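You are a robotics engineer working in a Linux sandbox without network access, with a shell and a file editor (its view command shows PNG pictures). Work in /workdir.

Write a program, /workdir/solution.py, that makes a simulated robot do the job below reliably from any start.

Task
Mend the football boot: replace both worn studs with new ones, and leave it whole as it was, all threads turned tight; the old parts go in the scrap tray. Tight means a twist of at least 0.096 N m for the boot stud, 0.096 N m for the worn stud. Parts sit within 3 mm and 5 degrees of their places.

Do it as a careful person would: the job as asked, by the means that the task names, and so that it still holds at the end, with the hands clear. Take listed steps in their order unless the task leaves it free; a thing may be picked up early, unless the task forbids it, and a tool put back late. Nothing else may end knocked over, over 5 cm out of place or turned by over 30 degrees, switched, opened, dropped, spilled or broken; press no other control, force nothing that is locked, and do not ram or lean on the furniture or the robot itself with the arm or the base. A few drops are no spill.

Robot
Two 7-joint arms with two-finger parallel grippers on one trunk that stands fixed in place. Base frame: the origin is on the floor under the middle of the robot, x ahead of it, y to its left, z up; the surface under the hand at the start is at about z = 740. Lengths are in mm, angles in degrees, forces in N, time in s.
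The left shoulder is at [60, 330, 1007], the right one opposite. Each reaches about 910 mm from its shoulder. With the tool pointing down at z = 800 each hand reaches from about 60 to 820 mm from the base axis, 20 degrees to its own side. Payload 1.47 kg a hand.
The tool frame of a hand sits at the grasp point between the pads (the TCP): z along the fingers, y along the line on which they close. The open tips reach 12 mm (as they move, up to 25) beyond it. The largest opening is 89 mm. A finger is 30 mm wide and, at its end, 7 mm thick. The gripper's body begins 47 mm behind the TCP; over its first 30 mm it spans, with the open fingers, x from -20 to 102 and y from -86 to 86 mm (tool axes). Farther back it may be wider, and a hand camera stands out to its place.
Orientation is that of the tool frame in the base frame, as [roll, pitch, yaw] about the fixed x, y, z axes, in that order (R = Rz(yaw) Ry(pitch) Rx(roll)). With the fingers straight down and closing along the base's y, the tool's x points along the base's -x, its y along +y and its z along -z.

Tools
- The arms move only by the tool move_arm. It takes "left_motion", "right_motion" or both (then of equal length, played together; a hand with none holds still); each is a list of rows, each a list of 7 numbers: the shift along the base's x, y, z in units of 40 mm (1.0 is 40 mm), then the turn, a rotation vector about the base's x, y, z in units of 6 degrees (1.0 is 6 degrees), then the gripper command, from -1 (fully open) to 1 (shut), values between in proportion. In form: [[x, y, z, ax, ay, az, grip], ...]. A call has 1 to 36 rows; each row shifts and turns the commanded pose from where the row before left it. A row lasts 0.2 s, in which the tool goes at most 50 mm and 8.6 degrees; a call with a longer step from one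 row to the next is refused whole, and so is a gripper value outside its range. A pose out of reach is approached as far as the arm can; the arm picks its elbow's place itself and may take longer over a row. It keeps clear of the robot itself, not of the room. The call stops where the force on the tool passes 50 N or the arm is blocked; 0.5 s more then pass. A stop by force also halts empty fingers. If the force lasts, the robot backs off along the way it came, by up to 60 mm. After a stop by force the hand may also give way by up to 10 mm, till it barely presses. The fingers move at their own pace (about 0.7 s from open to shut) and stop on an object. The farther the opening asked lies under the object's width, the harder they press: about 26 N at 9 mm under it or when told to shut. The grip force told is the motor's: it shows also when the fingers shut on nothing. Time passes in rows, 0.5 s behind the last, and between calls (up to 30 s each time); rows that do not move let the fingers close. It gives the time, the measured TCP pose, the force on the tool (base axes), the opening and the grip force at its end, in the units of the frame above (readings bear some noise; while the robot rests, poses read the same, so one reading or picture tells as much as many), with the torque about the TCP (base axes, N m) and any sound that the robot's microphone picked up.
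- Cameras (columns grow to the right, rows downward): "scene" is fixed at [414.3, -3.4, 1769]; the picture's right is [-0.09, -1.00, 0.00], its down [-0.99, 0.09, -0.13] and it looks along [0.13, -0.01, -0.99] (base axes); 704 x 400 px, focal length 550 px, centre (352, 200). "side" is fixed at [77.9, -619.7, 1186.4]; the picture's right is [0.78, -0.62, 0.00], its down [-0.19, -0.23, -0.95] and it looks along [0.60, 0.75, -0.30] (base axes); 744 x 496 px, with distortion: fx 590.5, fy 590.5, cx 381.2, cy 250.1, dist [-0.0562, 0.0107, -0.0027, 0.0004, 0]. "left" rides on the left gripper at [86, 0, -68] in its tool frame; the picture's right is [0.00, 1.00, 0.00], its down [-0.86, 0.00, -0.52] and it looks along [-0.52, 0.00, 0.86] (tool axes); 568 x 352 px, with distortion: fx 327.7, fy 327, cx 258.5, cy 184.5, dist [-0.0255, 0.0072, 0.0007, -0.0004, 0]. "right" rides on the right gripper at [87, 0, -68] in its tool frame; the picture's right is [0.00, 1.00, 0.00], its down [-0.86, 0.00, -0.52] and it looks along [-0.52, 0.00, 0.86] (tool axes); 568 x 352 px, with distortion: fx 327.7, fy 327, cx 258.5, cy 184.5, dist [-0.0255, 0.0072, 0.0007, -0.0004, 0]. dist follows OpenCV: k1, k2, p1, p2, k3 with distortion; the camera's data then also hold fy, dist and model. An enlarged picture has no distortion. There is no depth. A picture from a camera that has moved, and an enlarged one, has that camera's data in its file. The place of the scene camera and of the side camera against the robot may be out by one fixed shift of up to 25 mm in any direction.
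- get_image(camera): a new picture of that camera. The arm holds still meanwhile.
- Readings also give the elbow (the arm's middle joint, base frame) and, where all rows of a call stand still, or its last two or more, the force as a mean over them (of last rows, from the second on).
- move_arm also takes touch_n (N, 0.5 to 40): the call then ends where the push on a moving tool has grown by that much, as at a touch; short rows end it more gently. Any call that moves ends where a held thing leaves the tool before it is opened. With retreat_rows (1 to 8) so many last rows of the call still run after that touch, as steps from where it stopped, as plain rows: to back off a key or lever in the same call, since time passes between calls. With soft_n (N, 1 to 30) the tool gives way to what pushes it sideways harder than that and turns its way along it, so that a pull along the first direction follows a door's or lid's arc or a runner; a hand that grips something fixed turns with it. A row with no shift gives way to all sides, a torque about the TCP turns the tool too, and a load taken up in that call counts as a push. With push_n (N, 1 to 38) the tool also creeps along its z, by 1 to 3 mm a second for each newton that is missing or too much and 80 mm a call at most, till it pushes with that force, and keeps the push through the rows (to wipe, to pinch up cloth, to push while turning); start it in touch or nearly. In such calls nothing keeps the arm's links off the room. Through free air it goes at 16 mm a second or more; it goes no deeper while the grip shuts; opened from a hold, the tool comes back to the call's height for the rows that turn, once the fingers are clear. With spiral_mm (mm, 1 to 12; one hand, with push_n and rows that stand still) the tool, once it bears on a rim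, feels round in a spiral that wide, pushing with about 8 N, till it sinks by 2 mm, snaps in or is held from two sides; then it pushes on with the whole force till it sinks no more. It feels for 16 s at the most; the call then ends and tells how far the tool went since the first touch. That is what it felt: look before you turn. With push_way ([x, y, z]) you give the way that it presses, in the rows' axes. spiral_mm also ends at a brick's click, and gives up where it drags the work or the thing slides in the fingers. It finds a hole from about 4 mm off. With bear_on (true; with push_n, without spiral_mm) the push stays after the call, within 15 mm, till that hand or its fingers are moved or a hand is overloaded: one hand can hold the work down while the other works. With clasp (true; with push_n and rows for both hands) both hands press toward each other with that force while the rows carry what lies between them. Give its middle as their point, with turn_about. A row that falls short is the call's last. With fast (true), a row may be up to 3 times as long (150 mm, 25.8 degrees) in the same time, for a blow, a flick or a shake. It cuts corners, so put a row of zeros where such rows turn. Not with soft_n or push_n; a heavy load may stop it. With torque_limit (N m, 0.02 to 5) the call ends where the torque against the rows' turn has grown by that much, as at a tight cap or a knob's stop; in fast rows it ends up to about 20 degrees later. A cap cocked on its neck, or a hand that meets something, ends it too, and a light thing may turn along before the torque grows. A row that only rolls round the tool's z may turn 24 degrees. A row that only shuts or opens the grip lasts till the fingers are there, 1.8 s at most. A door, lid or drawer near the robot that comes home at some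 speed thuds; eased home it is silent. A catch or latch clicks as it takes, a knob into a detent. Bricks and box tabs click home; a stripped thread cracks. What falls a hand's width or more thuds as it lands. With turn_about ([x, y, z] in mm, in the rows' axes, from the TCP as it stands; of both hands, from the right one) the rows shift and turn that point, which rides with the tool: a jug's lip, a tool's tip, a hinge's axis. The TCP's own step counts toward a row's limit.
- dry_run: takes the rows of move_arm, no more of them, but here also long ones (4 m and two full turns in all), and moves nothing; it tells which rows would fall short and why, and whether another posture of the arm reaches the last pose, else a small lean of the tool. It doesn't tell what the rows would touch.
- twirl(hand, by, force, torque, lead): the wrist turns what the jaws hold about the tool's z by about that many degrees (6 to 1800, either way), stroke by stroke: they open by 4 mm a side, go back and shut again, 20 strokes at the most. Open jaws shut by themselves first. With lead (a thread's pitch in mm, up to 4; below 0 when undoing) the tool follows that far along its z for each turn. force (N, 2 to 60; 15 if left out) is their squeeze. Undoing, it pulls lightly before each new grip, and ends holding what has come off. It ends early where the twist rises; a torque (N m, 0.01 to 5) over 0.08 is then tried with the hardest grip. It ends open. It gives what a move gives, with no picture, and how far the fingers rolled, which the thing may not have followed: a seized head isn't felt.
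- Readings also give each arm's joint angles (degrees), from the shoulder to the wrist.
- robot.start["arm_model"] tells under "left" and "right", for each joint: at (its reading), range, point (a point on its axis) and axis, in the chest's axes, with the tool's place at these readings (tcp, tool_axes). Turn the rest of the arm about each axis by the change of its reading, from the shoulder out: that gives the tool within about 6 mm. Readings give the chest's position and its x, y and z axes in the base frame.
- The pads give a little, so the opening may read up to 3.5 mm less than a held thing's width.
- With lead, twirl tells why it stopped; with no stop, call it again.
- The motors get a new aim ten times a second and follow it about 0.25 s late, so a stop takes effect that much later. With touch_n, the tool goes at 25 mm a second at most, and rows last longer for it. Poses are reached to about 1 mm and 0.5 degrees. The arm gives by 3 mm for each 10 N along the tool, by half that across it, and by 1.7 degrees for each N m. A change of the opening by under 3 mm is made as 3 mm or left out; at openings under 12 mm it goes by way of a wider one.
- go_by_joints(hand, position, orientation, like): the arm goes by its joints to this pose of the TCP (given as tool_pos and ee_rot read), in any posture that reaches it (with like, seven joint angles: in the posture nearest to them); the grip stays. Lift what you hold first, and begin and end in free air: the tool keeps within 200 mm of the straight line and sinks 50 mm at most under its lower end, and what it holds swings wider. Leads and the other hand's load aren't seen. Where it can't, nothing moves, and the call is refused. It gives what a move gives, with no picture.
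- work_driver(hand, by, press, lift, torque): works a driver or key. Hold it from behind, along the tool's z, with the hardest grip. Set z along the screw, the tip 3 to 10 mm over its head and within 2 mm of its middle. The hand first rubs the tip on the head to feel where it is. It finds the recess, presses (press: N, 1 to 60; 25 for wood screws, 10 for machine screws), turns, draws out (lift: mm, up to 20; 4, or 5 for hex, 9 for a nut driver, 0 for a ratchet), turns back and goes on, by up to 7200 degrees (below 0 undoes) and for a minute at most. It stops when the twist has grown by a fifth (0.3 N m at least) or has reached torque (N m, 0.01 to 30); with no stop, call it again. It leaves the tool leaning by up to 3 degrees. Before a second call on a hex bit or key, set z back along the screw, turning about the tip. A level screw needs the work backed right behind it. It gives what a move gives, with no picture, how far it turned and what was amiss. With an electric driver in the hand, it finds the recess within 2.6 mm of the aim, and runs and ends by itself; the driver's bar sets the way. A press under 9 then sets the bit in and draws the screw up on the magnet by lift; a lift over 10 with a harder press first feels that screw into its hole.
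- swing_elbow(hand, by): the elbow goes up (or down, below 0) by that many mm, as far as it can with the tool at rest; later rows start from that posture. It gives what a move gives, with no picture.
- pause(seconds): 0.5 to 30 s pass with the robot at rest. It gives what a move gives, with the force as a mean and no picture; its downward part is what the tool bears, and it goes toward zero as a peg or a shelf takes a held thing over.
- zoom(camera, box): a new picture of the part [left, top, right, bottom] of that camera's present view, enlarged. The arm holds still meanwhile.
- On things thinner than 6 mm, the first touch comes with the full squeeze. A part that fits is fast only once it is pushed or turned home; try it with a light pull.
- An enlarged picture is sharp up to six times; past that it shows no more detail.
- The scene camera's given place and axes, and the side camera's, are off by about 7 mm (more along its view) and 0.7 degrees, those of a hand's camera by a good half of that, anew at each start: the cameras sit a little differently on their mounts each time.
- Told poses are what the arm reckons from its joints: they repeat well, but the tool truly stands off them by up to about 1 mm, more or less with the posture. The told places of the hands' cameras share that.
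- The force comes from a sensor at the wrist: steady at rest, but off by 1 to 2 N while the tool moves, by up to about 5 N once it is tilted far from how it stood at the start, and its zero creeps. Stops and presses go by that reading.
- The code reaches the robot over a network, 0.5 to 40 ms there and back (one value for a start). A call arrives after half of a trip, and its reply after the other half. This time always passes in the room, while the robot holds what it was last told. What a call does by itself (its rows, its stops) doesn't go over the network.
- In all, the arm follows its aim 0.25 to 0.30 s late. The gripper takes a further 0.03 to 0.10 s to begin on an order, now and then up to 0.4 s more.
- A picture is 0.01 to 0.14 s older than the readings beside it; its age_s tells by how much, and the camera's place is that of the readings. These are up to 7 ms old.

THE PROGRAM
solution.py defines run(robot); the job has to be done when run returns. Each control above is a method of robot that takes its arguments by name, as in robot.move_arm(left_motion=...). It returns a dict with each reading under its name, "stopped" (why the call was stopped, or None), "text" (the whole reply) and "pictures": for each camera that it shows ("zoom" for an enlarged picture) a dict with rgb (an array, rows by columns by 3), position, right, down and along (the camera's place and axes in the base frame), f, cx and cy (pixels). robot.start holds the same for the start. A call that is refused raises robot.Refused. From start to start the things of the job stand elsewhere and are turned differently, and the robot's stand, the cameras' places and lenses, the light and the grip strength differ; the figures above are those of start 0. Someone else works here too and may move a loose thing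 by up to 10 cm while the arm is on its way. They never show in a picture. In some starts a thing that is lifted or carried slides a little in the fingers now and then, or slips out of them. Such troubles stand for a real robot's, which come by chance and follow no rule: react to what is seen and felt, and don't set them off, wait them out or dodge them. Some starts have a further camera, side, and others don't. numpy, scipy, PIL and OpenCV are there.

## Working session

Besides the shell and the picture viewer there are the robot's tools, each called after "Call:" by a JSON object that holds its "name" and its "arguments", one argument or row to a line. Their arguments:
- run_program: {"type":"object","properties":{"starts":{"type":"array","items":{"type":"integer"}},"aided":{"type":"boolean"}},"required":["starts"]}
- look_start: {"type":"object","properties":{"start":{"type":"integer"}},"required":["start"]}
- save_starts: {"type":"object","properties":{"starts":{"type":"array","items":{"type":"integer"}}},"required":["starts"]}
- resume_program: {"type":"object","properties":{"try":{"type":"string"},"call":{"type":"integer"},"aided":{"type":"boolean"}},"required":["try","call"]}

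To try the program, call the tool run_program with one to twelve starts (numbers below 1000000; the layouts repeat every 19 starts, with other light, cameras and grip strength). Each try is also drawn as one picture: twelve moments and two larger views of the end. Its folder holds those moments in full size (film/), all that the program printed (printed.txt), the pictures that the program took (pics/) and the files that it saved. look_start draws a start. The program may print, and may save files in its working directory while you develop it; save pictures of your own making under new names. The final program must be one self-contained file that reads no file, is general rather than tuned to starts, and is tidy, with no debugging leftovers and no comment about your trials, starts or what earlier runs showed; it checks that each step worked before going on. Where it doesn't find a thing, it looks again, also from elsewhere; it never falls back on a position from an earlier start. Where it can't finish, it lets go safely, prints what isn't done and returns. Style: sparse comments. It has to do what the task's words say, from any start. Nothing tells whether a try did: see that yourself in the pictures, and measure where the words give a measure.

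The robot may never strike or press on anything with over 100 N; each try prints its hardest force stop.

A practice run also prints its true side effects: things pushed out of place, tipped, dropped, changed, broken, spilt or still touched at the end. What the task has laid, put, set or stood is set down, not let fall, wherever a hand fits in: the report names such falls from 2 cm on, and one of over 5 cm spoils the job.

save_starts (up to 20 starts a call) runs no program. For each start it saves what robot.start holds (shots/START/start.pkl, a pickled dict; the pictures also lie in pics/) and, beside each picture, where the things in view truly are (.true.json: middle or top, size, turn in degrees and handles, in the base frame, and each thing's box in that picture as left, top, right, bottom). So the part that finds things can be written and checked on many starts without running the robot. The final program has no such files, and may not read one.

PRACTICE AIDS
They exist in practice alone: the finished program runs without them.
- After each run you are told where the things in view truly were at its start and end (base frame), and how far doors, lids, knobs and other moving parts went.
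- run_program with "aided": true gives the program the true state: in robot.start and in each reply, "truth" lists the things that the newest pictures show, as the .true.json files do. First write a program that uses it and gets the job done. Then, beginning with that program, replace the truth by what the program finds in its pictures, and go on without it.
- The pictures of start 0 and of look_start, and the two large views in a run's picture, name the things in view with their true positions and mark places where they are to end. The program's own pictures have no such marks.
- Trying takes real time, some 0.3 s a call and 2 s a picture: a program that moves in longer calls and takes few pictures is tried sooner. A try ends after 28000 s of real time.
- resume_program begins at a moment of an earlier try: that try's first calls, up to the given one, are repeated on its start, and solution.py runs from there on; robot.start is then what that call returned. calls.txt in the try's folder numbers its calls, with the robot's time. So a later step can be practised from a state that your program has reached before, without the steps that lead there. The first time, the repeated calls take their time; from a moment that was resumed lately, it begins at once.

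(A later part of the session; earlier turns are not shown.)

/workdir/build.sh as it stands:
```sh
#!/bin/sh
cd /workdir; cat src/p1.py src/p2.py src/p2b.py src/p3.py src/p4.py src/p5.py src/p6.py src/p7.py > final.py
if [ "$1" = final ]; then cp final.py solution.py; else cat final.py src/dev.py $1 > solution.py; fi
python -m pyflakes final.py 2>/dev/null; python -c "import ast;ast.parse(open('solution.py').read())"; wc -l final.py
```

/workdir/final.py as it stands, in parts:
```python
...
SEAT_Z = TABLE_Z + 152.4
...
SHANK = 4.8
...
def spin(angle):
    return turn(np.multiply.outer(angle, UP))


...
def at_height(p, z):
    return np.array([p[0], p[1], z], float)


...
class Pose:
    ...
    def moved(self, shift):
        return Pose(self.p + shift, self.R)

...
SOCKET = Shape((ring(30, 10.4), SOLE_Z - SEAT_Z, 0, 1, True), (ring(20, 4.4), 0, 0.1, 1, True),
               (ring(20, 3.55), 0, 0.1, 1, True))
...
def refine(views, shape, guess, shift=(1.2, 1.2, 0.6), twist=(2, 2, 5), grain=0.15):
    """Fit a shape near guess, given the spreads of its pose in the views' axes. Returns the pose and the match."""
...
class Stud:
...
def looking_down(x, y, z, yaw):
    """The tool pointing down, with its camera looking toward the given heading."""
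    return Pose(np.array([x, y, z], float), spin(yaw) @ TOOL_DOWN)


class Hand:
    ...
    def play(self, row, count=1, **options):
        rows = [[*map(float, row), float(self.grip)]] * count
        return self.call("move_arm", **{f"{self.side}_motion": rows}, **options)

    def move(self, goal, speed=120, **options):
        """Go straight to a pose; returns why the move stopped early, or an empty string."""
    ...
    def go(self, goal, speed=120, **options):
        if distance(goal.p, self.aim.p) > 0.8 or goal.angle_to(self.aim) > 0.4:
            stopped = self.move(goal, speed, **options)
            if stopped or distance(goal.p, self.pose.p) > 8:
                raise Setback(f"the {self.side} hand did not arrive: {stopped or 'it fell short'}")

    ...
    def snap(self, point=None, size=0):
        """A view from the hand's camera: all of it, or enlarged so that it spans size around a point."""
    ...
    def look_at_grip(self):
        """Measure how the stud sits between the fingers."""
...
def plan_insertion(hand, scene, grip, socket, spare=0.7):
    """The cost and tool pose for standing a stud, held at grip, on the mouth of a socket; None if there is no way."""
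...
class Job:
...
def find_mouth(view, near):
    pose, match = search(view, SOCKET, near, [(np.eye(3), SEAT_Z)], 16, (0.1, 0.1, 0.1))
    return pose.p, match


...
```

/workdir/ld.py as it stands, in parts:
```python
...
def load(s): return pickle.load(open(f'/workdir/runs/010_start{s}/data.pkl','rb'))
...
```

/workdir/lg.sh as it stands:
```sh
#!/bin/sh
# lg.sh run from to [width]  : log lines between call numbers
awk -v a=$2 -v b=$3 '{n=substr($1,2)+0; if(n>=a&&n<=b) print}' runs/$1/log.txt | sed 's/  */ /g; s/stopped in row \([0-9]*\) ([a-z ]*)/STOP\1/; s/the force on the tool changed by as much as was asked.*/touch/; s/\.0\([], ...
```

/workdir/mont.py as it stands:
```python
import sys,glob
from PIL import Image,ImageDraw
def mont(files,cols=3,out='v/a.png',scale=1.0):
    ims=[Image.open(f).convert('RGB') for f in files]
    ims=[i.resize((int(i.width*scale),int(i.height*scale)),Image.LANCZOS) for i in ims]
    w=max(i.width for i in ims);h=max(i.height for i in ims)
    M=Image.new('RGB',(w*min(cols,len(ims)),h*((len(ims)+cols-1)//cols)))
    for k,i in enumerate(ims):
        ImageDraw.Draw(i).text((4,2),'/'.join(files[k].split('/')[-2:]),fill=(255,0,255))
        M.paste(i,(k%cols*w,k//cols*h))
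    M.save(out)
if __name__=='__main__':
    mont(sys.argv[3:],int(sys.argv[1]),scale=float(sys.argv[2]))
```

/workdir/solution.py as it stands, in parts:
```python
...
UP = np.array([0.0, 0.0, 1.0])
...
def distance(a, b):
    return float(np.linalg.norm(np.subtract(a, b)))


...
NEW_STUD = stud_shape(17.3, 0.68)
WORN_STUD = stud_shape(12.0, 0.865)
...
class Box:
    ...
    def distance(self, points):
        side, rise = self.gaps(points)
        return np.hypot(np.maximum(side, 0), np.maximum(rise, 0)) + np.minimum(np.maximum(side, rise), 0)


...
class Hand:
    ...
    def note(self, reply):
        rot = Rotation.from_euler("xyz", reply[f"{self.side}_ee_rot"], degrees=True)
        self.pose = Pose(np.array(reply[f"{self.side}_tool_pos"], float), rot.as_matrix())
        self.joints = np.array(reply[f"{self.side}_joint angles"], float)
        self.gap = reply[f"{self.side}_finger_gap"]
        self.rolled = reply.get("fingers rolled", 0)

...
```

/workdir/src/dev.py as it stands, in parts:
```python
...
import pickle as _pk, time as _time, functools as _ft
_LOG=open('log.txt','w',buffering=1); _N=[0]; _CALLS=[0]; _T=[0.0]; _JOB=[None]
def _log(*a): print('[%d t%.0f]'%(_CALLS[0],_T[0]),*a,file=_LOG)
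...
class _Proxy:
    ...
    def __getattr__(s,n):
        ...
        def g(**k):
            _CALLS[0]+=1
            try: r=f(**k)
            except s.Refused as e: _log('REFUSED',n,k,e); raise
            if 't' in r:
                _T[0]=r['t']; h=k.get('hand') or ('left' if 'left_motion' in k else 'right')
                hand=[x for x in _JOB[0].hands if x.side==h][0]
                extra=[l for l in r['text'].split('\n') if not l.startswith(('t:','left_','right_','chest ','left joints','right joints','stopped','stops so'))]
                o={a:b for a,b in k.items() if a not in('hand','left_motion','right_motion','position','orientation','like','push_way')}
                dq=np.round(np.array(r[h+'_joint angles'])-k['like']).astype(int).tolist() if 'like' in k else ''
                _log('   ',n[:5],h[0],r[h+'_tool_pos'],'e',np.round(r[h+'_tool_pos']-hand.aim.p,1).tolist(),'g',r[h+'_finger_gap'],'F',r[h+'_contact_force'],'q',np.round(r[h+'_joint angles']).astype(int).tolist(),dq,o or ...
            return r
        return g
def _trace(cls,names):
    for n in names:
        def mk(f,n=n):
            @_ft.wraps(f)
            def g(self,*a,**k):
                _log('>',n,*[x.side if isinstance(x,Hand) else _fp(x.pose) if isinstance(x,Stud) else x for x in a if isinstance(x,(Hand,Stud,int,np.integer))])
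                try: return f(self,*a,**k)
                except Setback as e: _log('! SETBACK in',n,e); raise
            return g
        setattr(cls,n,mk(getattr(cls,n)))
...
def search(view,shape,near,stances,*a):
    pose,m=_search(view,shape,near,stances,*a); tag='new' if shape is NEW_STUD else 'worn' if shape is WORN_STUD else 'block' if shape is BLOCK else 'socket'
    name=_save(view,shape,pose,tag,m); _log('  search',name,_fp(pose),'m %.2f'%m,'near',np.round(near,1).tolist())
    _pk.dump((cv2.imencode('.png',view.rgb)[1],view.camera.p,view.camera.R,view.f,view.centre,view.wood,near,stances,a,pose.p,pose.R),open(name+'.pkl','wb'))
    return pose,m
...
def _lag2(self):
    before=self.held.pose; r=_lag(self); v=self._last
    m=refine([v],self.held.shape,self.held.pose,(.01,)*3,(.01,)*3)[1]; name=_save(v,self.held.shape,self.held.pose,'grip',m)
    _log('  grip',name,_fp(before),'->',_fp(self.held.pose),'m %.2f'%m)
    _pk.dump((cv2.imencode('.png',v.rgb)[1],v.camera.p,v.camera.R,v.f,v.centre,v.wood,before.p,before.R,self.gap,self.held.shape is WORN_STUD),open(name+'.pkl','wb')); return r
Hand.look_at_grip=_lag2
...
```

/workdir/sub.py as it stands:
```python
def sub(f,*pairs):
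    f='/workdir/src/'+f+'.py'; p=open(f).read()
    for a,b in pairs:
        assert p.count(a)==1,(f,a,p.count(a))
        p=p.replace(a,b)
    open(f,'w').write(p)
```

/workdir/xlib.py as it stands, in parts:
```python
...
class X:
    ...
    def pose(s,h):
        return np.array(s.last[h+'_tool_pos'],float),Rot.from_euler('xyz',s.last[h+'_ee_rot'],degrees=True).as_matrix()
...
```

```bash
cd /workdir && ./lg.sh 015_start15 118 147 230; echo; ./lg.sh 015_start0 124 137 230
```

```text
[118 t512] move_ r [679.4,-235.8,766.3] e [-0.2,-0,0] g 29.5 F [-0.4,-0.1,0.4] q [9,44,-1,87,1,49,65] {'touch_n': 6} 
[119 t513] move_ r [679.3,-235.8,766.7] e [-0.3,-0,0.4] g 19.5 F [-0.3,-0.2,0.4] q [9,44,-1,87,1,49,65] 
[120 t514] move_ r [679.1,-235.7,776.3] e [-0.2,0.1,-0.4] g 19.5 F [-0.2,-0.2,0.2] q [9,43,-1,87,1,50,65] {'touch_n': 14} 
[121 t516] move_ r [679.3,-235.9,801.3] e [0.1,-0.2,0] g 19.5 F [-0.2,-0.3,0.3] q [9,41,-1,86,1,53,65] 
[122 t516] grip o029_grip (-12.8 -0.0 18.4|tilt 89.4 hd 0 x -122) -> (-12.9 0.0 18.7|tilt 88.7 hd 0 x -141) m 0.78
[122 t516] > insert right 0
[123 t518] move_ r [679.1,-235.8,829.2] e [-0.3,0.1,-0.8] g 19.5 F [-0.4,-0.3,0] q [10,39,-1,85,1,56,65] 
[124 t520] go_by r [484.5,-87,917] e [-0.6,0.6,0.4] g 19.5 F [-0.5,-0.3,0.2] q [30,7,0,118,0,56,51] [0,0,0,0,0,0,0] 
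[125 t521] go_by r [413,103.9,995.9] e [-0.9,1,-0.1] g 19.5 F [-0.6,0.2,0.5] q [50,16,2,91,-1,72,37] [-1,0,2,0,-1,0,1] 
[126 t525] move_ r [485.3,120.7,996.2] e [-1.3,-0.3,0.2] g 19.5 F [-0.3,-0.8,0.2] q [63,15,-2,126,-126,65,150] 
[127 t526] move_ r [485.6,120.8,941.4] e [-1,-0.2,-0.2] g 19.5 F [-0.3,-0.8,0.1] q [66,23,-4,125,-128,70,157] 
[128 t526] grip o030_grip (-12.9 0.0 18.7|tilt 88.7 hd 0 x -141) -> (-12.6 -0.0 18.4|tilt 88.8 hd 0 x -145) m 0.77
[129 t526] search o031_socket (583.2 149.6 892.7|tilt 0.0 hd 11 x 0) m 0.73 near [587.5,146,892.4]
[130 t530] move_ r [563.8,144.8,921.9] e [-1.2,-0.2,0.2] g 19.5 F [-0.5,-0.6,0.2] q [60,34,-6,110,-133,63,157] 
[131 t532] move_ r [564.4,144.5,908.9] e [-0.6,-0.5,3.2] g 19.5 F [-0.1,-0.4,1.1] q [60,36,-6,110,-133,64,158] {'touch_n': 3} STOP10: touch
[132 t550] move_ r [567.7,143.5,907.4] e [3.3,-1,-1.5] g 19.5 F [3.2,2.7,1.7] q [58,36,-5,111,-139,64,161] {'push_n': 4,'spiral_mm': 4} the right tool went since the first touch: [3.4,-1.1,-1]
[133 t551] move_ r [566.3,142.4,918.4] e [-1.4,-1.1,-1] g 19.5 F [-0.2,-0.7,0.3] q [57,34,-5,112,-138,63,160] 
[134 t552] move_ r [482.6,123.6,941.6] e [-0,-0.7,-0.1] g 19.5 F [-0.2,-0.6,0.3] q [63,23,0,125,-128,70,156] 
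[135 t552] grip o032_grip (-12.6 -0.0 18.4|tilt 88.8 hd 0 x -145) -> (-12.0 -0.1 18.4|tilt 87.4 hd 1 x 152) m 0.79
[136 t552] search o033_socket (580.4 148.8 892.4|tilt 0.0 hd 6 x 0) m 0.73 near [583.2,149.6,892.7]
[137 t555] move_ r [562.4,144.1,920.2] e [0.3,0.5,-0.2] g 19.5 F [-0.2,-0.8,0.2] q [59,34,-5,112,-137,64,158] 
[138 t558] move_ r [562.1,144.5,907.7] e [-0,0.9,3.3] g 19.5 F [-0.2,-0.3,1.1] q [58,36,-4,111,-137,66,159] {'touch_n': 3} STOP10: touch
[139 t575] move_ r [565.8,142.9,906.3] e [3.7,-1.6,-1.4] g 19.5 F [-1.9,-2,5.4] q [56,36,-4,112,-143,66,162] {'push_n': 4,'spiral_mm': 4} the right tool went since the first touch: [3.9,-1.7,-1.3]
[140 t576] move_ r [565.9,143.2,916] e [0.1,0.3,-2.3] g 19.5 F [-0.5,-0.6,0] q [56,34,-4,113,-142,65,161] 
[141 t578] move_ r [480.8,118.6,940.1] e [0.1,-1,-0.3] g 19.5 F [-0.2,-0.5,0.5] q [61,23,0,128,-132,73,157] 
[142 t578] grip o034_grip (-12.0 -0.1 18.4|tilt 87.4 hd 1 x 152) -> (-11.5 -0.2 18.3|tilt 87.0 hd 2 x 125) m 0.80
[143 t578] search o035_socket (580.7 148.6 892.4|tilt 0.0 hd 14 x 0) m 0.71 near [580.4,148.8,892.4]
[144 t581] move_ r [563.6,141.9,918.5] e [0.7,-0.6,-1.2] g 19.5 F [-0.3,-0.4,-0.1] q [57,34,-4,113,-142,65,160] 
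[145 t584] move_ r [562.3,143.7,907] e [-0.6,1.2,3.3] g 19.5 F [0,-0.4,0.8] q [57,35,-4,113,-142,66,161] {'touch_n': 3} STOP10: touch
[146 t601] move_ r [566.9,142.1,906.1] e [4.6,-1.6,-0.9] g 17.2 F [2,0.7,3] q [54,35,-3,114,-148,66,164] {'push_n': 4,'spiral_mm': 4} the right tool went since the first touch: [4.4,-0.9,-0.8]
[147 t602] move_ r [564.3,142,906.6] e [-2.6,-0.1,-11.5] g 17.2 F [3.9,3.7,-8] q [54,34,-3,114,-148,64,164] 
[147 t602] ! SETBACK in insert the right hand did not arrive: it fell short
[147 t602] ! SETBACK in fetch_new the right hand did not arrive: it fell short
[147 t602] ! SETBACK in next_step the right hand did not arrive: it fell short

[124 t518] move_ r [648.2,-290.6,788.7] e [-0.3,0.2,-0.6] g 32.8 F [0.5,-0.5,0.7] q [4,35,0,98,0,46,86] 
[125 t519] move_ r [648.3,-290.5,767.1] e [-0.2,0.3,-0.2] g 32.8 F [0.2,-0.4,0.8] q [4,38,0,98,0,44,86] {'touch_n': 6} 
[126 t520] move_ r [648.2,-290.5,767] e [-0.3,0.3,-0.3] g 19.5 F [0.3,-0.4,0.7] q [4,38,0,98,0,44,86] 
[127 t522] move_ r [648,-290.5,776.4] e [-0.2,0,-0.6] g 19.5 F [0.2,-0.5,0.4] q [4,37,0,98,0,45,86] {'touch_n': 14} 
[128 t523] move_ r [647.9,-290.4,801.6] e [-0.1,0.1,0.2] g 19.5 F [0.4,-0.5,0.3] q [4,34,0,98,0,48,86] 
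[129 t523] grip o029_grip (-14.5 0.0 16.6|tilt 74.4 hd -0 x -179) -> (-14.7 0.2 17.0|tilt 73.8 hd -1 x 174) m 0.76
[129 t523] > insert right 0
[130 t525] move_ r [647.5,-290.5,829.6] e [-0.4,-0.1,-0.4] g 19.5 F [0.3,-0.6,0.4] q [4,31,-1,97,0,51,85] 
[131 t527] go_by r [471.4,-136.3,916.3] e [0.7,0.1,-0] g 19.5 F [0.3,-0.6,0.5] q [23,0,3,125,0,54,59] [-3,0,3,0,0,0,0] 
[132 t529] go_by r [421,50.9,996.3] e [0.8,-0.5,0.3] g 19.5 F [0.3,-0.6,0.4] q [42,10,4,101,0,70,32] [-4,0,4,0,-1,0,0] 
[133 t533] move_ r [488.6,70.8,995.7] e [-0.7,-0.9,-0.3] g 19.5 F [0.1,-0.4,0.2] q [50,18,9,136,-142,88,162] 
[134 t536] move_ r [488.8,71.3,938.2] e [-0.5,-0.4,-0.3] g 19.5 F [0.1,-0.6,0.3] q [50,28,9,134,-142,95,166] 
[135 t536] grip o030_grip (-14.7 0.2 17.0|tilt 73.8 hd -1 x 174) -> (-15.0 0.1 17.7|tilt 76.4 hd -1 x 175) m 0.63
[136 t536] search o031_socket (615.3 112.1 893.0|tilt 0.0 hd 49 x 0) m 0.21 near [587.2,100.4,892.4]
[136 t536] ! SETBACK in insert the empty socket is not where it was
[136 t536] ! SETBACK in fetch_new the empty socket is not where it was
[136 t536] ! SETBACK in next_step the empty socket is not where it was
[136 t536] > put_on_table right
[136 t536] > set_down right
[137 t538] move_ r [487.6,71,995.4] e [-1.2,-0.3,-0.6] g 19.5 F [0.1,-0.5,0.2] q [49,18,10,137,-141,88,162] 
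```

```bash
cd /workdir && python mont.py 3 0.8 runs/015_start15/o030_grip.jpg runs/015_start15/o031_socket.jpg runs/015_start15/o033_socket.jpg runs/015_start0/o030_grip.jpg runs/015_start0/o031_socket.jpg runs/015_start15/o034_grip.jpg; python - <<'E'
import json,glob
f=sorted(glob.glob('/workdir/shots/15/*.true.json')+glob.glob('/workdir/shots/15/*/*.true.json'))
print(f); print(open(f[0]).read()[:1500])
E
```

```text
['/workdir/shots/15/pics/000_left.true.json', '/workdir/shots/15/pics/000_right.true.json', '/workdir/shots/15/pics/000_scene.true.json', '/workdir/shots/15/pics/000_side.true.json']
{"time_s": 0.0, "things": [{"name": "boot stud", "centre": [539.0, -234.0, 748.0], "size": [20.0, 17.0, 23.0], "yaw": 33.0, "tilt": 90, "foot_top_z": [740.0, 757.0], "box": [-20, 189, -4, 202]}, {"name": "boot stud", "centre": [629.0, 148.0, 899.0], "size": [20.0, 17.0, 23.0], "yaw": -90.0, "tilt": 0, "foot_top_z": [888.0, 911.0], "box": [211, 303, 225, 322]}, {"name": "boot stud", "centre": [577.0, 23.0, 899.0], "size": [20.0, 17.0, 23.0], "yaw": -90.0, "tilt": 0, "foot_top_z": [888.0, 911.0], "box": [114, 276, 126, 292]}, {"name": "boot stud", "centre": [676.0, -232.0, 748.0], "size": [20.0, 17.0, 23.0], "yaw": -146.0, "tilt": 90, "foot_top_z": [740.0, 757.0], "box": [14, 252, 27, 264]}, {"name": "boot stud", "centre": [584.0, -33.0, 899.0], "size": [20.0, 17.0, 23.0], "yaw": -90.0, "tilt": 0, "foot_top_z": [888.0, 911.0]}, {"name": "boot stud", "centre": [640.0, -33.0, 899.0], "size": [20.0, 17.0, 23.0], "yaw": -90.0, "tilt": 0, "foot_top_z": [888.0, 911.0]}, {"name": "worn stud", "centre": [586.0, 148.0, 896.0], "size": [20.0, 17.0, 18.0], "yaw": -90.0, "tilt": 0, "foot_top_z": [888.0, 905.0], "box": [209, 281, 223, 297]}, {"name": "worn stud", "centre": [639.0, 23.0,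 896.0], "size": [20.0, 17.0, 18.0], "yaw": -90.0, "tilt": 0, "foot_top_z": [888.0, 905.0], "box": [124, 308, 135, 323]}, {"name": "scrap tray", "top": [594.0, 291.0, 744.0], "size": [90.0, 110.0], "yaw": -70.0}, {"name": "stud block", "centre": [608.0, -180.0, 749.0], "size": [60.0, 120.0, 18.0], "yaw": -90.
```

View /workdir/v/a.png

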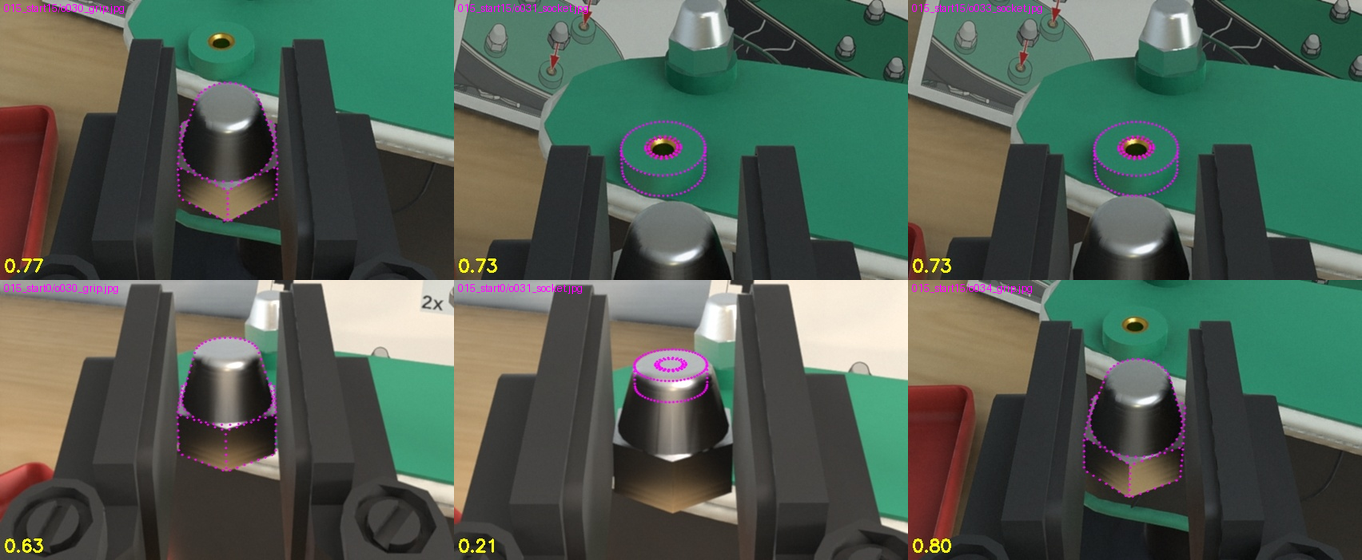

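```bash
cd /workdir
python - <<'E'
from sub import sub
sub('dev',("""            if 't' in r:
""","""            if r.get('truth'): _TRUTH[0]=r['truth']
            if 't' in r:
"""),
("_JOB=[None]","_JOB=[None]; _TRUTH=[None]"),
("""                _log('>',n,""","""                if n in('insert','next_step','tighten'): _pk.dump(_plain(self),open('s%d.pkl'%_CALLS[0],'wb'))
                _log('>',n,"""),
("def _trace(cls,names):","""_CLS={c.__name__:c for c in (Pose,Stud,Scene,Hand,Arm,Job)}
def _plain(x):
    if type(x).__name__ in _CLS: return {'_c':type(x).__name__,**{k:_plain(v) for k,v in vars(x).items() if k not in('robot','_last','left','right')}}
    if isinstance(x,Shape): return {'_s':x is NEW_STUD}
    if isinstance(x,dict): return {k:(np.zeros((*v.shape[:2],0)) if k=='rgb' else _plain(v)) for k,v in x.items()}
    if isinstance(x,(list,tuple)): return type(x)(map(_plain,x))
    return x
def _thaw(x):
    if isinstance(x,dict):
        if '_s' in x: return NEW_STUD if x['_s'] else WORN_STUD
        d={k:_thaw(v) for k,v in x.items() if k!='_c'}
        if '_c' not in x: return d
        o=object.__new__(_CLS[x['_c']]); vars(o).update(d); return o
    if isinstance(x,(list,tuple)): return type(x)(map(_thaw,x))
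    return x
def _resume(robot,state,calls=0):
    job=_JOB[0]=_thaw(state); job.left,job.right=job.hands; _CALLS[0]=calls
    for h in job.hands:
        h.robot=_Proxy(robot); h.lens['rgb']=np.zeros((*h.lens['rgb'].shape[:2],3),np.uint8)
        if 'left_tool_pos' in robot.start: h.note(robot.start); h.aim=h.pose
    return job
def _true(p,r=14):
    t=_TRUTH[0] or []; t=t['things'] if isinstance(t,dict) else t
    return ['%s/%s'%(np.round(np.array(x['centre'])-p,1).tolist(),x.get('tilt')) for x in t if 'centre' in x and 'stud' in x['name'] and distance(x['centre'],p)<r] or ''
def _trace(cls,names):"""),
("'near',np.round(near,1).tolist())","'near',np.round(near,1).tolist(),_true(pose@(UP*6.5)) if 'new'==tag else '')"),
("'m %.2f'%m)\n    _pk.dump((cv2.imencode('.png',v.rgb)","'m %.2f'%m,_true(self.pose@self.held.pose@(UP*6.5)))\n    _pk.dump((cv2.imencode('.png',v.rgb)"))
E
cat > res.sh <<'E'
#!/bin/sh
# res.sh statefile calls extra.py : solution.py with an embedded state (_STATE, _CALL0)
cd /workdir; python - $1 $2 <<'P' > /tmp/state.py
import sys,base64,zlib
print("import base64 as _b64, zlib as _zl\n_STATE=_pk.loads(_zl.decompress(_b64.b64decode(%r))); _CALL0=%s"%(base64.b64encode(zlib.compress(open(sys.argv[1],'rb').read())),sys.argv[2]))
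P
./build.sh "/tmp/state.py $3"
E
chmod +x res.sh
grep -E "= survey" runs/015_start15/log.txt | head -9 | tail -2; ./lg.sh 015_start15 104 108; ls runs/015_start15 | head -80 | tr '\n' ' '
```

```text
[61 t244] = survey boot 609 49 0 tray 597 287 20 block 611 -182 -0 card 815 9 16
[101 t450] = survey boot 609 49 0 tray 598 287 20 block 612 -182 -0 card 814 13 15
[104 t456] go_by l [573.9,119.4,1056.3] e [-0.1,0.4,0.3] g 30.0 F [-0.2,-0.2,-0.5] q [22,16,0,82,0,82,-158] [0,0,0,0,0,0,0] 
[105 t456] search o022_new (630.9 29.5 897.1|tilt 3.0 hd -179 x 44) m 0.35 near [640,21,900.4]
[105 t456] search o023_socket (639.5 22.9 893.0|tilt 0.0 hd 83 x -0) m 0.84 near [640,21,892.4]
[106 t456] search o024_new (580.3 151.0 892.6|tilt 1.3 hd -59 x 13) m 0.39 near [587.5,146,900.4]
[106 t456] search o025_socket (586.7 148.4 893.3|tilt 0.0 hd -169 x -0) m 0.84 near [587.5,146,892.4]
[106 t456] > next_step
[106 t456] > fetch_new
[106 t456] > find_loose 2
[107 t459] go_by r [450.2,-171.4,1100.1] e [0.2,-1.4,0.1] g 29.5 F [-0.2,0,0.2] q [22,-11,0,107,0,84,-158] [0,0,0,0,0,0,0] 
calls.txt film film.png log.txt o001_block.jpg o001_block.pkl o002_block.jpg o002_block.pkl o003_block.jpg o003_block.pkl o004_worn.jpg o004_worn.pkl o005_socket.jpg o005_socket.pkl o006_worn.jpg o006_worn.pkl o007_socket.jpg o007_socket.pkl o008_worn.jpg o008_worn.pkl o009_socket.jpg o009_socket.pkl o010_grip.jpg o010_grip.pkl o011_grip.jpg o011_grip.pkl o012_block.jpg o012_block.pkl o013_worn.jpg o013_worn.pkl o014_socket.jpg o014_socket.pkl o015_new.jpg o015_new.pkl o016_socket.jpg o016_socket.pkl o017_worn.jpg o017_worn.pkl o018_socket.jpg o018_socket.pkl o019_grip.jpg o019_grip.pkl o020_grip.jpg o020_grip.pkl o021_block.jpg o021_block.pkl o022_new.jpg o022_new.pkl o023_socket.jpg o023_socket.pkl o024_new.jpg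 o024_new.pkl o025_socket.jpg o025_socket.pkl o026_new.jpg o026_new.pkl o027_new.jpg o027_new.pkl o028_new.jpg o028_new.pkl o029_grip.jpg o029_grip.pkl o030_grip.jpg o030_grip.pkl o031_socket.jpg o031_socket.pkl o032_grip.jpg o032_grip.pkl o033_socket.jpg o033_socket.pkl o034_grip.jpg o034_grip.pkl o035_socket.jpg o035_socket.pkl pics printed.txt solution.py 
```

```bash
cd /workdir && cat > mkstate.py <<'E'
import os,pickle
os.chdir('/tmp'); exec(open('/workdir/final.py').read()+open('/workdir/src/dev.py').read()); os.chdir('/workdir')
class R: start=pickle.load(open('shots/15/start.pkl','rb'))
job=Job(R)
g=pickle.load(open('runs/015_start15/o029_grip.pkl','rb'))
h=job.right; h.mount=Pose(g[1],g[2]); h.wood=g[5]; h.grip=1
h.held=Stud(NEW_STUD,Pose(g[6],g[7])); h.taken_at=looking_down(679,-235,766,0)
s=job.scene; P=lambda x,y,a:Pose(np.array([x,y,0.]),spin(a))
s.boot,s.tray,s.block,s.card=P(609,50,0),P(598,287,20),P(612,-182,0),P(814,13,15)
s.fitted={k:None if k in(0,3) else Stud(NEW_STUD,Pose(s.socket(k),np.eye(3))) for k in range(6)}
job.sockets=[3,0]
pickle.dump(_plain(job),open('/tmp/s15.pkl','wb'))
E
python mkstate.py
cat > x2.py <<'E'

def run(robot):
    job=_resume(robot,_STATE,_CALL0); h=job.right; sc=job.scene
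    h.look_at_grip()
    socket=np.array([586.7,148.4,SEAT_Z])
    def stereo(socket):
        tool=plan_insertion(h,sc,h.held.pose,socket)[1]; views=[]; guess=[]
        for side in (1,-1):
            h.go(tool.moved(UP*24-at_height(tool.axis,0)*35+tool.R[:,1]*45*side),60)
            v=h.snap(socket,60); p,m=find_mouth(v,socket); views.append(v); guess.append(p)
        pose,m=refine(views,SOCKET,Pose(np.mean(guess,0),np.eye(3)),(2,2,2),(.1,.1,.1))
        _log('STEREO',pose.p.round(2),'m %.2f'%m,[g.round(1).tolist() for g in guess]); h.look_at_grip()
        return pose.p
    socket=stereo(socket)
    for off in ((4,0),(0,4),(-4,0),(0,0),(1.5,0),(-1.5,0),(0,0)):
        _log('OFFSET',off)
        tool=plan_insertion(h,sc,h.held.pose,socket+[*off,0])[1]
        h.go(tool.moved(UP*24),50); h.move(tool.moved(UP*6),30); h.play(np.zeros(6),2)
        h.move(tool.moved(UP*-4),6,touch_n=2.5); _log('  tip-socket',((h.pose@h.held.pose@(UP*-SHANK))-socket).round(2))
        h.play(np.zeros(6),2); h.snap(socket+UP*8,70); _log('   truth',_true(socket+UP*11))
        for i in range(5):
            h.move(h.aim.moved(UP*1.0),5)
        h.move(tool.moved(UP*24),20)
        h.look_at_grip()
    socket=stereo(socket)
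E
./res.sh /tmp/s15.pkl 127 x2.py
```

```text
1359 final.py
```

Call:
{"name": "resume_program", "arguments": {
  "try": "015_start15",
  "call": 127,
  "aided": true
}}

```text
start 15: the program ran to its end; ended at 625 s after 102 calls; force stops 0; side effects: stud3 is still touched; picture: runs/016_start15/film.png
truly, at the start (base frame, mm): boot stud middle [539.0, -234.0, 748.0], turned 33.0 degrees; boot stud middle [629.0, 148.0, 899.0], turned -90.0 degrees; boot stud middle [577.0, 23.0, 899.0], turned -90.0 degrees; boot stud middle [676.0, -232.0, 748.0], turned -146.0 degrees; boot stud middle [584.0, -33.0, 899.0], turned -90.0 degrees; boot stud middle [640.0, -33.0, 899.0], turned -90.0 degrees; worn stud middle [586.0, 148.0, 896.0], turned -90.0 degrees; worn stud middle [639.0, 23.0, 896.0], turned -90.0 degrees; scrap tray top [594.0, 291.0, 744.0], turned -70.0 degrees; stud block middle [608.0, -180.0, 749.0], turned -90.0 degrees; football boot middle [608.0, 51.0, 816.0], turned -90.0 degrees
truly, at the end (base frame, mm): boot stud middle [539.0, -234.0, 748.0], turned 33.0 degrees; boot stud middle [629.0, 149.0, 899.0], turned -90.0 degrees; boot stud middle [577.0, 23.0, 899.0], turned -90.0 degrees; boot stud middle [543.0, 189.0, 927.0], turned -76.0 degrees; boot stud middle [584.0, -33.0, 899.0], turned -90.0 degrees; boot stud middle [640.0, -32.0, 899.0], turned -90.0 degrees; worn stud middle [577.0, 279.0, 753.0], turned -100.0 degrees; worn stud middle [617.0, 295.0, 753.0], turned -100.0 degrees; scrap tray top [594.0, 291.0, 744.0], turned -70.0 degrees; football boot middle [608.0, 51.0, 816.0], turned -90.0 degrees; scrap tray middle [594.0, 291.0, 752.0], turned -70.0 degrees; boot stud leaflet middle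 [825.0, 107.0, 873.0], turned -102.0 degrees; stud block middle [608.0, -180.0, 749.0], turned -90.0 degrees
```

```bash
cd /workdir; ./lg.sh 016_start15 0 999 200 | sed 's/ q \[[^]]*\]//; s/move_ r //'
```

```text
[128 t0] grip o001_grip (-12.8 -0.0 18.4|tilt 89.4 hd 0 x -122) -> (-12.6 -0.0 18.4|tilt 88.7 hd 0 x -144) m 0.79 ['[0.3,-0.4,1.4]/1']
[129 t528] [545.5,91.2,934.1] e [0,-0.6,0.3] g 19.5 F [-0.6,-0.6,-0.1] 
[130 t528] search o002_socket (585.0 149.2 892.4|tilt 0.0 hd 106 x 0) m 0.66 near [586.7,148.4,892.4] 
[131 t531] [523.9,178.1,933] e [0.2,-1,-0] g 19.5 F [-0.3,-0.4,0.2] 
[132 t531] search o003_socket (584.4 150.0 892.2|tilt 0.0 hd 8 x -0) m 0.59 near [586.7,148.4,892.4] 
[132 t531] STEREO [585.55 149.81 891.26] m 0.59 [[585,149.2,892.4],[584.4,150,892.2]]
[133 t531] grip o004_grip (-12.6 -0.0 18.4|tilt 88.7 hd 0 x -144) -> (-12.3 -0.0 18.3|tilt 88.9 hd 0 x -161) m 0.78 ['[1.1,-0.5,0.4]/2']
[133 t531] OFFSET (4,0)
[134 t533] [571.6,143.9,931.9] e [-0,-1.3,-0.1] g 19.5 F [-0.4,-0.6,0.1] 
[135 t534] [572.4,144.2,913.3] e [0.8,-1,-0.7] g 19.5 F [-0.4,-0.6,0.1] 
[136 t535] [572.4,144.2,913.7] e [0.8,-1,-0.3] g 19.5 F [-0.4,-0.7,0.3] 
[137 t538] [572.6,144.4,908.8] e [1,-0.8,4.8] g 19.5 F [-0.1,-0.5,1.2] {'touch_n': 2.5} STOP8: touch
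[137 t538] tip-socket [ 4.93 -0.79 0.79]
[138 t538] [572.6,144.4,908.8] e [0,0,0] g 19.5 F [-0.4,-0.6,0.9] 
[139 t538] truth ['[5.4,-1.8,1.7]/1']
[140 t539] [572.6,144.4,909.3] e [0,0,-0.5] g 19.5 F [-0.5,-0.8,0.3] 
[141 t540] [572.5,144.3,910.6] e [-0.1,-0.1,-0.2] g 19.5 F [-0.3,-0.7,0.2] 
[142 t541] [572.7,144,911.7] e [0.1,-0.4,-0.1] g 19.5 F [-0.3,-0.8,0.4] 
[143 t542] [572.6,144.1,912.4] e [0,-0.3,-0.4] g 19.5 F [-0.3,-0.8,0.1] 
[144 t542] [572.5,144,913.5] e [-0.1,-0.4,-0.3] g 19.5 F [-0.3,-0.7,0.2] 
[145 t544] [571.9,145,931.6] e [0.3,-0.2,-0.4] g 19.5 F [-0.3,-0.6,0] 
[146 t544] grip o005_grip (-12.3 -0.0 18.3|tilt 88.9 hd 0 x -161) -> (-12.6 0.0 18.5|tilt 89.2 hd 0 x -136) m 0.86 ['[0,-0.7,1.2]/1']
[146 t544] OFFSET (0,4)
[147 t545] [566.9,149,932.6] e [-0.5,-0.3,0.2] g 19.5 F [-0.3,-0.8,0.1] 
[148 t546] [567,149.1,914.1] e [-0.4,-0.2,-0.3] g 19.5 F [-0.4,-0.6,0.3] 
[149 t547] [567,149.1,913.9] e [-0.4,-0.2,-0.5] g 19.5 F [-0.4,-0.6,0.3] 
[150 t550] [567.4,149.2,908.7] e [-0,-0.1,4.3] g 19.5 F [0,-0.5,0.7] {'touch_n': 2.5} STOP8: touch
[150 t550] tip-socket [-0. 3.88 0.36]
[151 t550] [567.4,149.3,908.7] e [0,0.1,0] g 19.5 F [-0.2,-0.8,0.6] 
[152 t550] truth ['[0.4,3.2,1.7]/1']
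[153 t551] [567.1,149.5,909.3] e [-0.3,0.3,-0.4] g 19.5 F [-0.2,-0.7,0.1] 
[154 t552] [567.3,149.1,910.6] e [-0.1,-0.1,-0.1] g 19.5 F [-0.2,-0.6,0.1] 
[155 t553] [567.4,149.2,911.4] e [0,0,-0.3] g 19.5 F [-0.3,-0.7,0.2] 
[156 t554] [567.4,149.2,912.5] e [0,0,-0.2] g 19.5 F [-0.3,-0.6,0.1] 
[157 t554] [567.2,149.1,913.4] e [-0.2,-0.1,-0.3] g 19.5 F [-0.2,-0.5,0.2] 
[158 t556] [567.7,148.8,931.9] e [0.3,-0.5,-0.5] g 19.5 F [-0.2,-0.6,0.1] 
[159 t556] grip o006_grip (-12.6 0.0 18.5|tilt 89.2 hd 0 x -136) -> (-12.5 0.0 18.4|tilt 89.0 hd -0 x -145) m 0.85 ['[0.2,-1.3,0.9]/1']
[159 t556] OFFSET (-4,0)
[160 t557] [562.9,145,931.3] e [-0.6,-0.2,-1] g 19.5 F [-0.4,-0.7,0] 
[161 t558] [563.3,144.7,914.2] e [-0.2,-0.5,-0.1] g 19.5 F [-0.2,-0.5,0.2] 
[162 t559] [563.2,144.6,914] e [-0.3,-0.6,-0.3] g 19.5 F [-0.3,-0.4,0.1] 
[163 t561] [562.8,145.4,908.7] e [-0.7,0.2,4.4] g 19.5 F [-0.1,-0.4,0.9] {'touch_n': 2.5} STOP8: touch
[163 t561] tip-socket [-4.68 0.05 0.38]
[164 t562] [562.8,145.4,908.7] e [0,0,0] g 19.5 F [-0.2,-0.3,0.7] 
[165 t562] truth ['[-4.6,-0.8,1.7]/1']
[166 t563] [562.8,145.2,909.6] e [0,-0.2,-0.1] g 19.5 F [-0.3,-0.7,0.2] 
[167 t564] [562.8,145.3,911] e [0,-0.1,0.3] g 19.5 F [-0.2,-0.6,0.3] 
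[168 t565] [562.7,145.3,911.9] e [-0.1,-0.1,0.2] g 19.5 F [-0.3,-0.7,0.1] 
[169 t566] [562.9,145.2,912.9] e [0.1,-0.2,0.2] g 19.5 F [-0.2,-0.6,0.3] 
[170 t566] [562.9,145.1,914] e [0.1,-0.3,0.3] g 19.5 F [-0.4,-0.6,0] 
[171 t568] [563.6,145.7,932.5] e [0.1,0.5,0.2] g 19.5 F [-0.3,-0.6,0.2] 
[172 t568] grip o007_grip (-12.5 0.0 18.4|tilt 89.0 hd -0 x -145) -> (-12.6 -0.0 18.6|tilt 89.4 hd 0 x -131) m 0.83 ['[0.2,-1.3,1.3]/1']
[172 t568] OFFSET (0,0)
[173 t569] [567.2,144.9,932.4] e [-0.2,-0.3,-0.1] g 19.5 F [-0.4,-0.5,0] 
[174 t570] [567.6,145.2,914.3] e [0.2,-0,-0.2] g 19.5 F [-0.3,-0.5,0.2] 
[175 t571] [567.7,145.1,914.5] e [0.3,-0.1,0] g 19.5 F [-0.3,-0.5,0.3] 
[176 t573] [567.9,144.4,908.6] e [0.5,-0.8,4.1] g 19.5 F [0,-0.8,0.4] {'touch_n': 2.5} STOP7: touch
[176 t573] tip-socket [ 0.46 -0.59 0.15]
[177 t574] [567.9,144.4,908.6] e [0,0,0] g 19.5 F [1,-2.2,0.5] 
[178 t574] truth ['[0.4,-1.8,1.7]/0']
[179 t575] [567.9,144.4,908.6] e [0,0,-1] g 19.5 F [1.7,-2,-0.9] 
[180 t576] [567.9,144.4,908.7] e [0,0,-1.9] g 19.5 F [2.3,-1.8,-2] 
[181 t576] [567.5,144.8,911] e [-0.4,0.4,1.3] g 19.5 F [0.3,-1.4,0.2] 
[182 t577] [567.4,145,912.5] e [-0.5,0.6,1.8] g 19.5 F [-0.2,-0.6,0.4] 
[183 t578] [567.2,145.1,913.8] e [-0.2,0.1,0.3] g 19.5 F [-0.2,-0.4,0.2] 
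[184 t579] [567.1,145.5,932.9] e [-0.3,0.3,0.4] g 19.5 F [-0.2,-0.4,0.2] 
[185 t579] grip o008_grip (-12.6 -0.0 18.6|tilt 89.4 hd 0 x -131) -> (-12.7 -0.0 18.6|tilt 88.1 hd 0 x -168) m 0.82 ['[0.6,-1.1,1]/1']
[185 t579] OFFSET (1.5,0)
[186 t581] [569.1,145.1,932] e [0.4,0,-0.2] g 19.5 F [-0.2,-0.4,0.2] 
[187 t582] [569.4,145,914.5] e [0.7,-0.1,0.3] g 19.5 F [-0.3,-0.5,0.1] 
[188 t583] [569.2,145.2,914.1] e [0.5,0.1,-0.1] g 19.5 F [-0.4,-0.5,0.1] 
[189 t585] [568.8,144.9,908.2] e [0.1,-0.2,4] g 19.2 F [0,-0.5,0.8] {'touch_n': 2.5} STOP9: touch
[189 t585] tip-socket [ 1.65 -0.22 0.05]
[190 t586] [568.8,144.9,908.2] e [0,0,0] g 19.2 F [0,-0.3,0.5] 
[191 t586] truth ['[0.4,-1.8,1.7]/0']
[192 t587] [568.8,144.9,908.2] e [0,0,-1] g 19.2 F [0.5,0.1,-1.3] 
[193 t588] [569,144.8,909.6] e [0.2,-0.1,-0.6] g 19.2 F [-0.3,-0.5,0] 
[194 t590] [568.7,144.8,911.4] e [-0.1,-0.1,0.2] g 19.2 F [-0.3,-0.5,0] 
[195 t591] [568.5,144.9,912.4] e [-0.3,0,0.2] g 19.2 F [-0.1,-0.6,0.1] 
[196 t592] [568.7,144.7,913.4] e [-0.1,-0.2,0.2] g 19.2 F [-0.2,-0.7,0] 
[197 t593] [568.7,145,932.2] e [0,-0.1,0] g 19.2 F [-0.3,-0.5,0.2] 
[198 t593] grip o009_grip (-12.7 -0.0 18.6|tilt 88.1 hd 0 x -168) -> (-12.8 0.2 17.7|tilt 88.1 hd 0 x -113) m 0.82 ['[-0.3,-1.4,1.5]/0']
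[198 t593] OFFSET (-1.5,0)
[199 t595] [566.6,146.4,932.1] e [0.4,-0.3,-0.2] g 19.2 F [-0.2,-0.3,0.3] 
[200 t596] [566.3,146.4,914.6] e [0.1,-0.3,0.3] g 19.2 F [-0.2,-0.4,0.2] 
[201 t597] [566.4,146.3,914.8] e [0.2,-0.4,0.5] g 19.2 F [0,-0.5,0.2] 
[202 t599] [567.5,145.6,908.3] e [1.3,-1.1,4] g 19.2 F [0.9,-1.5,0.5] {'touch_n': 2.5} STOP7: touch
[202 t599] tip-socket [-0.17 -1.1 0.05]
[203 t600] [567.5,145.6,908.3] e [0,0,0] g 19.2 F [1.2,-2.4,0.4] 
[204 t600] truth ['[0.4,-1.8,1.7]/0']
[205 t600] [567.5,145.7,908.3] e [0,0.1,-1] g 19.2 F [1.8,-1.8,-1.2] 
[206 t601] [567.5,145.7,908.3] e [0,0.1,-2] g 19.2 F [2.3,-1.5,-2.2] 
[207 t603] [567.7,145.4,911.1] e [0.2,-0.3,1.8] g 19.2 F [-0.1,-0.3,0.1] 
[208 t604] [566.3,146.9,912.1] e [-1.4,1.5,0] g 19.2 F [0,-0.5,0.1] 
[209 t605] [566.2,147.2,913.3] e [-0.1,0.3,0.2] g 19.2 F [-0.1,-0.4,0.2] 
[210 t607] [566.2,147.2,932.2] e [0,0.5,-0.1] g 19.2 F [-0.1,-0.5,0.1] 
[211 t607] grip o010_grip (-12.8 0.2 17.7|tilt 88.1 hd 0 x -113) -> (-13.5 0.0 18.6|tilt 87.6 hd -0 x -107) m 0.80 ['[-0,-0.6,2.1]/0']
[211 t607] OFFSET (0,0)
[212 t608] [566.6,147.4,932.6] e [0.1,-0,-0.1] g 19.2 F [0,-0.2,0.1] 
[213 t609] [566.8,147.5,915.3] e [0.3,0.1,0.6] g 19.2 F [-0.3,-0.3,0.4] 
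[214 t610] [566.8,147.4,915.4] e [0.3,-0,0.7] g 19.2 F [-0.2,-0.5,0.4] 
[215 t612] [567.2,146.9,908.4] e [0.7,-0.5,3.7] g 19.2 F [0.2,-0.8,0.8] {'touch_n': 2.5} STOP9: touch
[215 t612] tip-socket [ 0.67 -0.66 -0.33]
[216 t613] [567.2,146.9,908.4] e [0,0,0] g 19.2 F [1.1,-2.1,0.5] 
[217 t613] truth ['[0.4,-1.8,1.7]/0']
[218 t614] [567.2,146.9,908.5] e [0,0,-0.9] g 19.2 F [1.9,-2.1,-1.2] 
[219 t616] [567.2,147,909.8] e [0,0.1,-0.6] g 19.2 F [-0.1,-0.5,0.2] 
[220 t617] [567,146.8,911.5] e [-0.2,-0.1,0.1] g 19.2 F [-0.1,-0.4,0.1] 
[221 t618] [566,147.5,912.5] e [-1.2,0.6,0.1] g 19.2 F [-0.1,-0.5,0.1] 
[222 t619] [566.1,147.6,913.6] e [-1.1,0.7,0.2] g 19.2 F [-0.1,-0.5,-0.1] 
[223 t620] [566.1,147.5,932.5] e [-0.4,0.1,-0.2] g 19.2 F [-0.3,-0.5,0.2] 
[224 t620] grip o011_grip (-13.5 0.0 18.6|tilt 87.6 hd -0 x -107) -> (-13.4 -0.1 18.9|tilt 87.1 hd 1 x -113) m 0.82 ['[-0.4,-1,1.6]/1']
[225 t623] [537.8,97.8,933.9] e [-0.5,0.4,0.6] g 19.2 F [0,-0.5,0.3] 
[226 t623] search o012_socket (584.3 149.0 892.2|tilt 0.0 hd 52 x -0) m 0.56 near [585.6,149.8,891.3] 
[227 t625] [523.9,187,931.8] e [-1.1,0.6,0.2] g 19.2 F [-0.1,-0.4,0] 
[228 t625] search o013_socket (584.2 150.3 892.2|tilt 0.0 hd -1 x -0) m 0.67 near [585.6,149.8,891.3] 
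[228 t625] STEREO [585.57 149.88 890.81] m 0.61 [[584.3,149,892.2],[584.2,150.3,892.2]]
[229 t625] grip o014_grip (-13.4 -0.1 18.9|tilt 87.1 hd 1 x -113) -> (-13.4 -0.1 18.9|tilt 86.8 hd 1 x -115) m 0.76 ['[-0.3,-0.8,1.1]/1']
```

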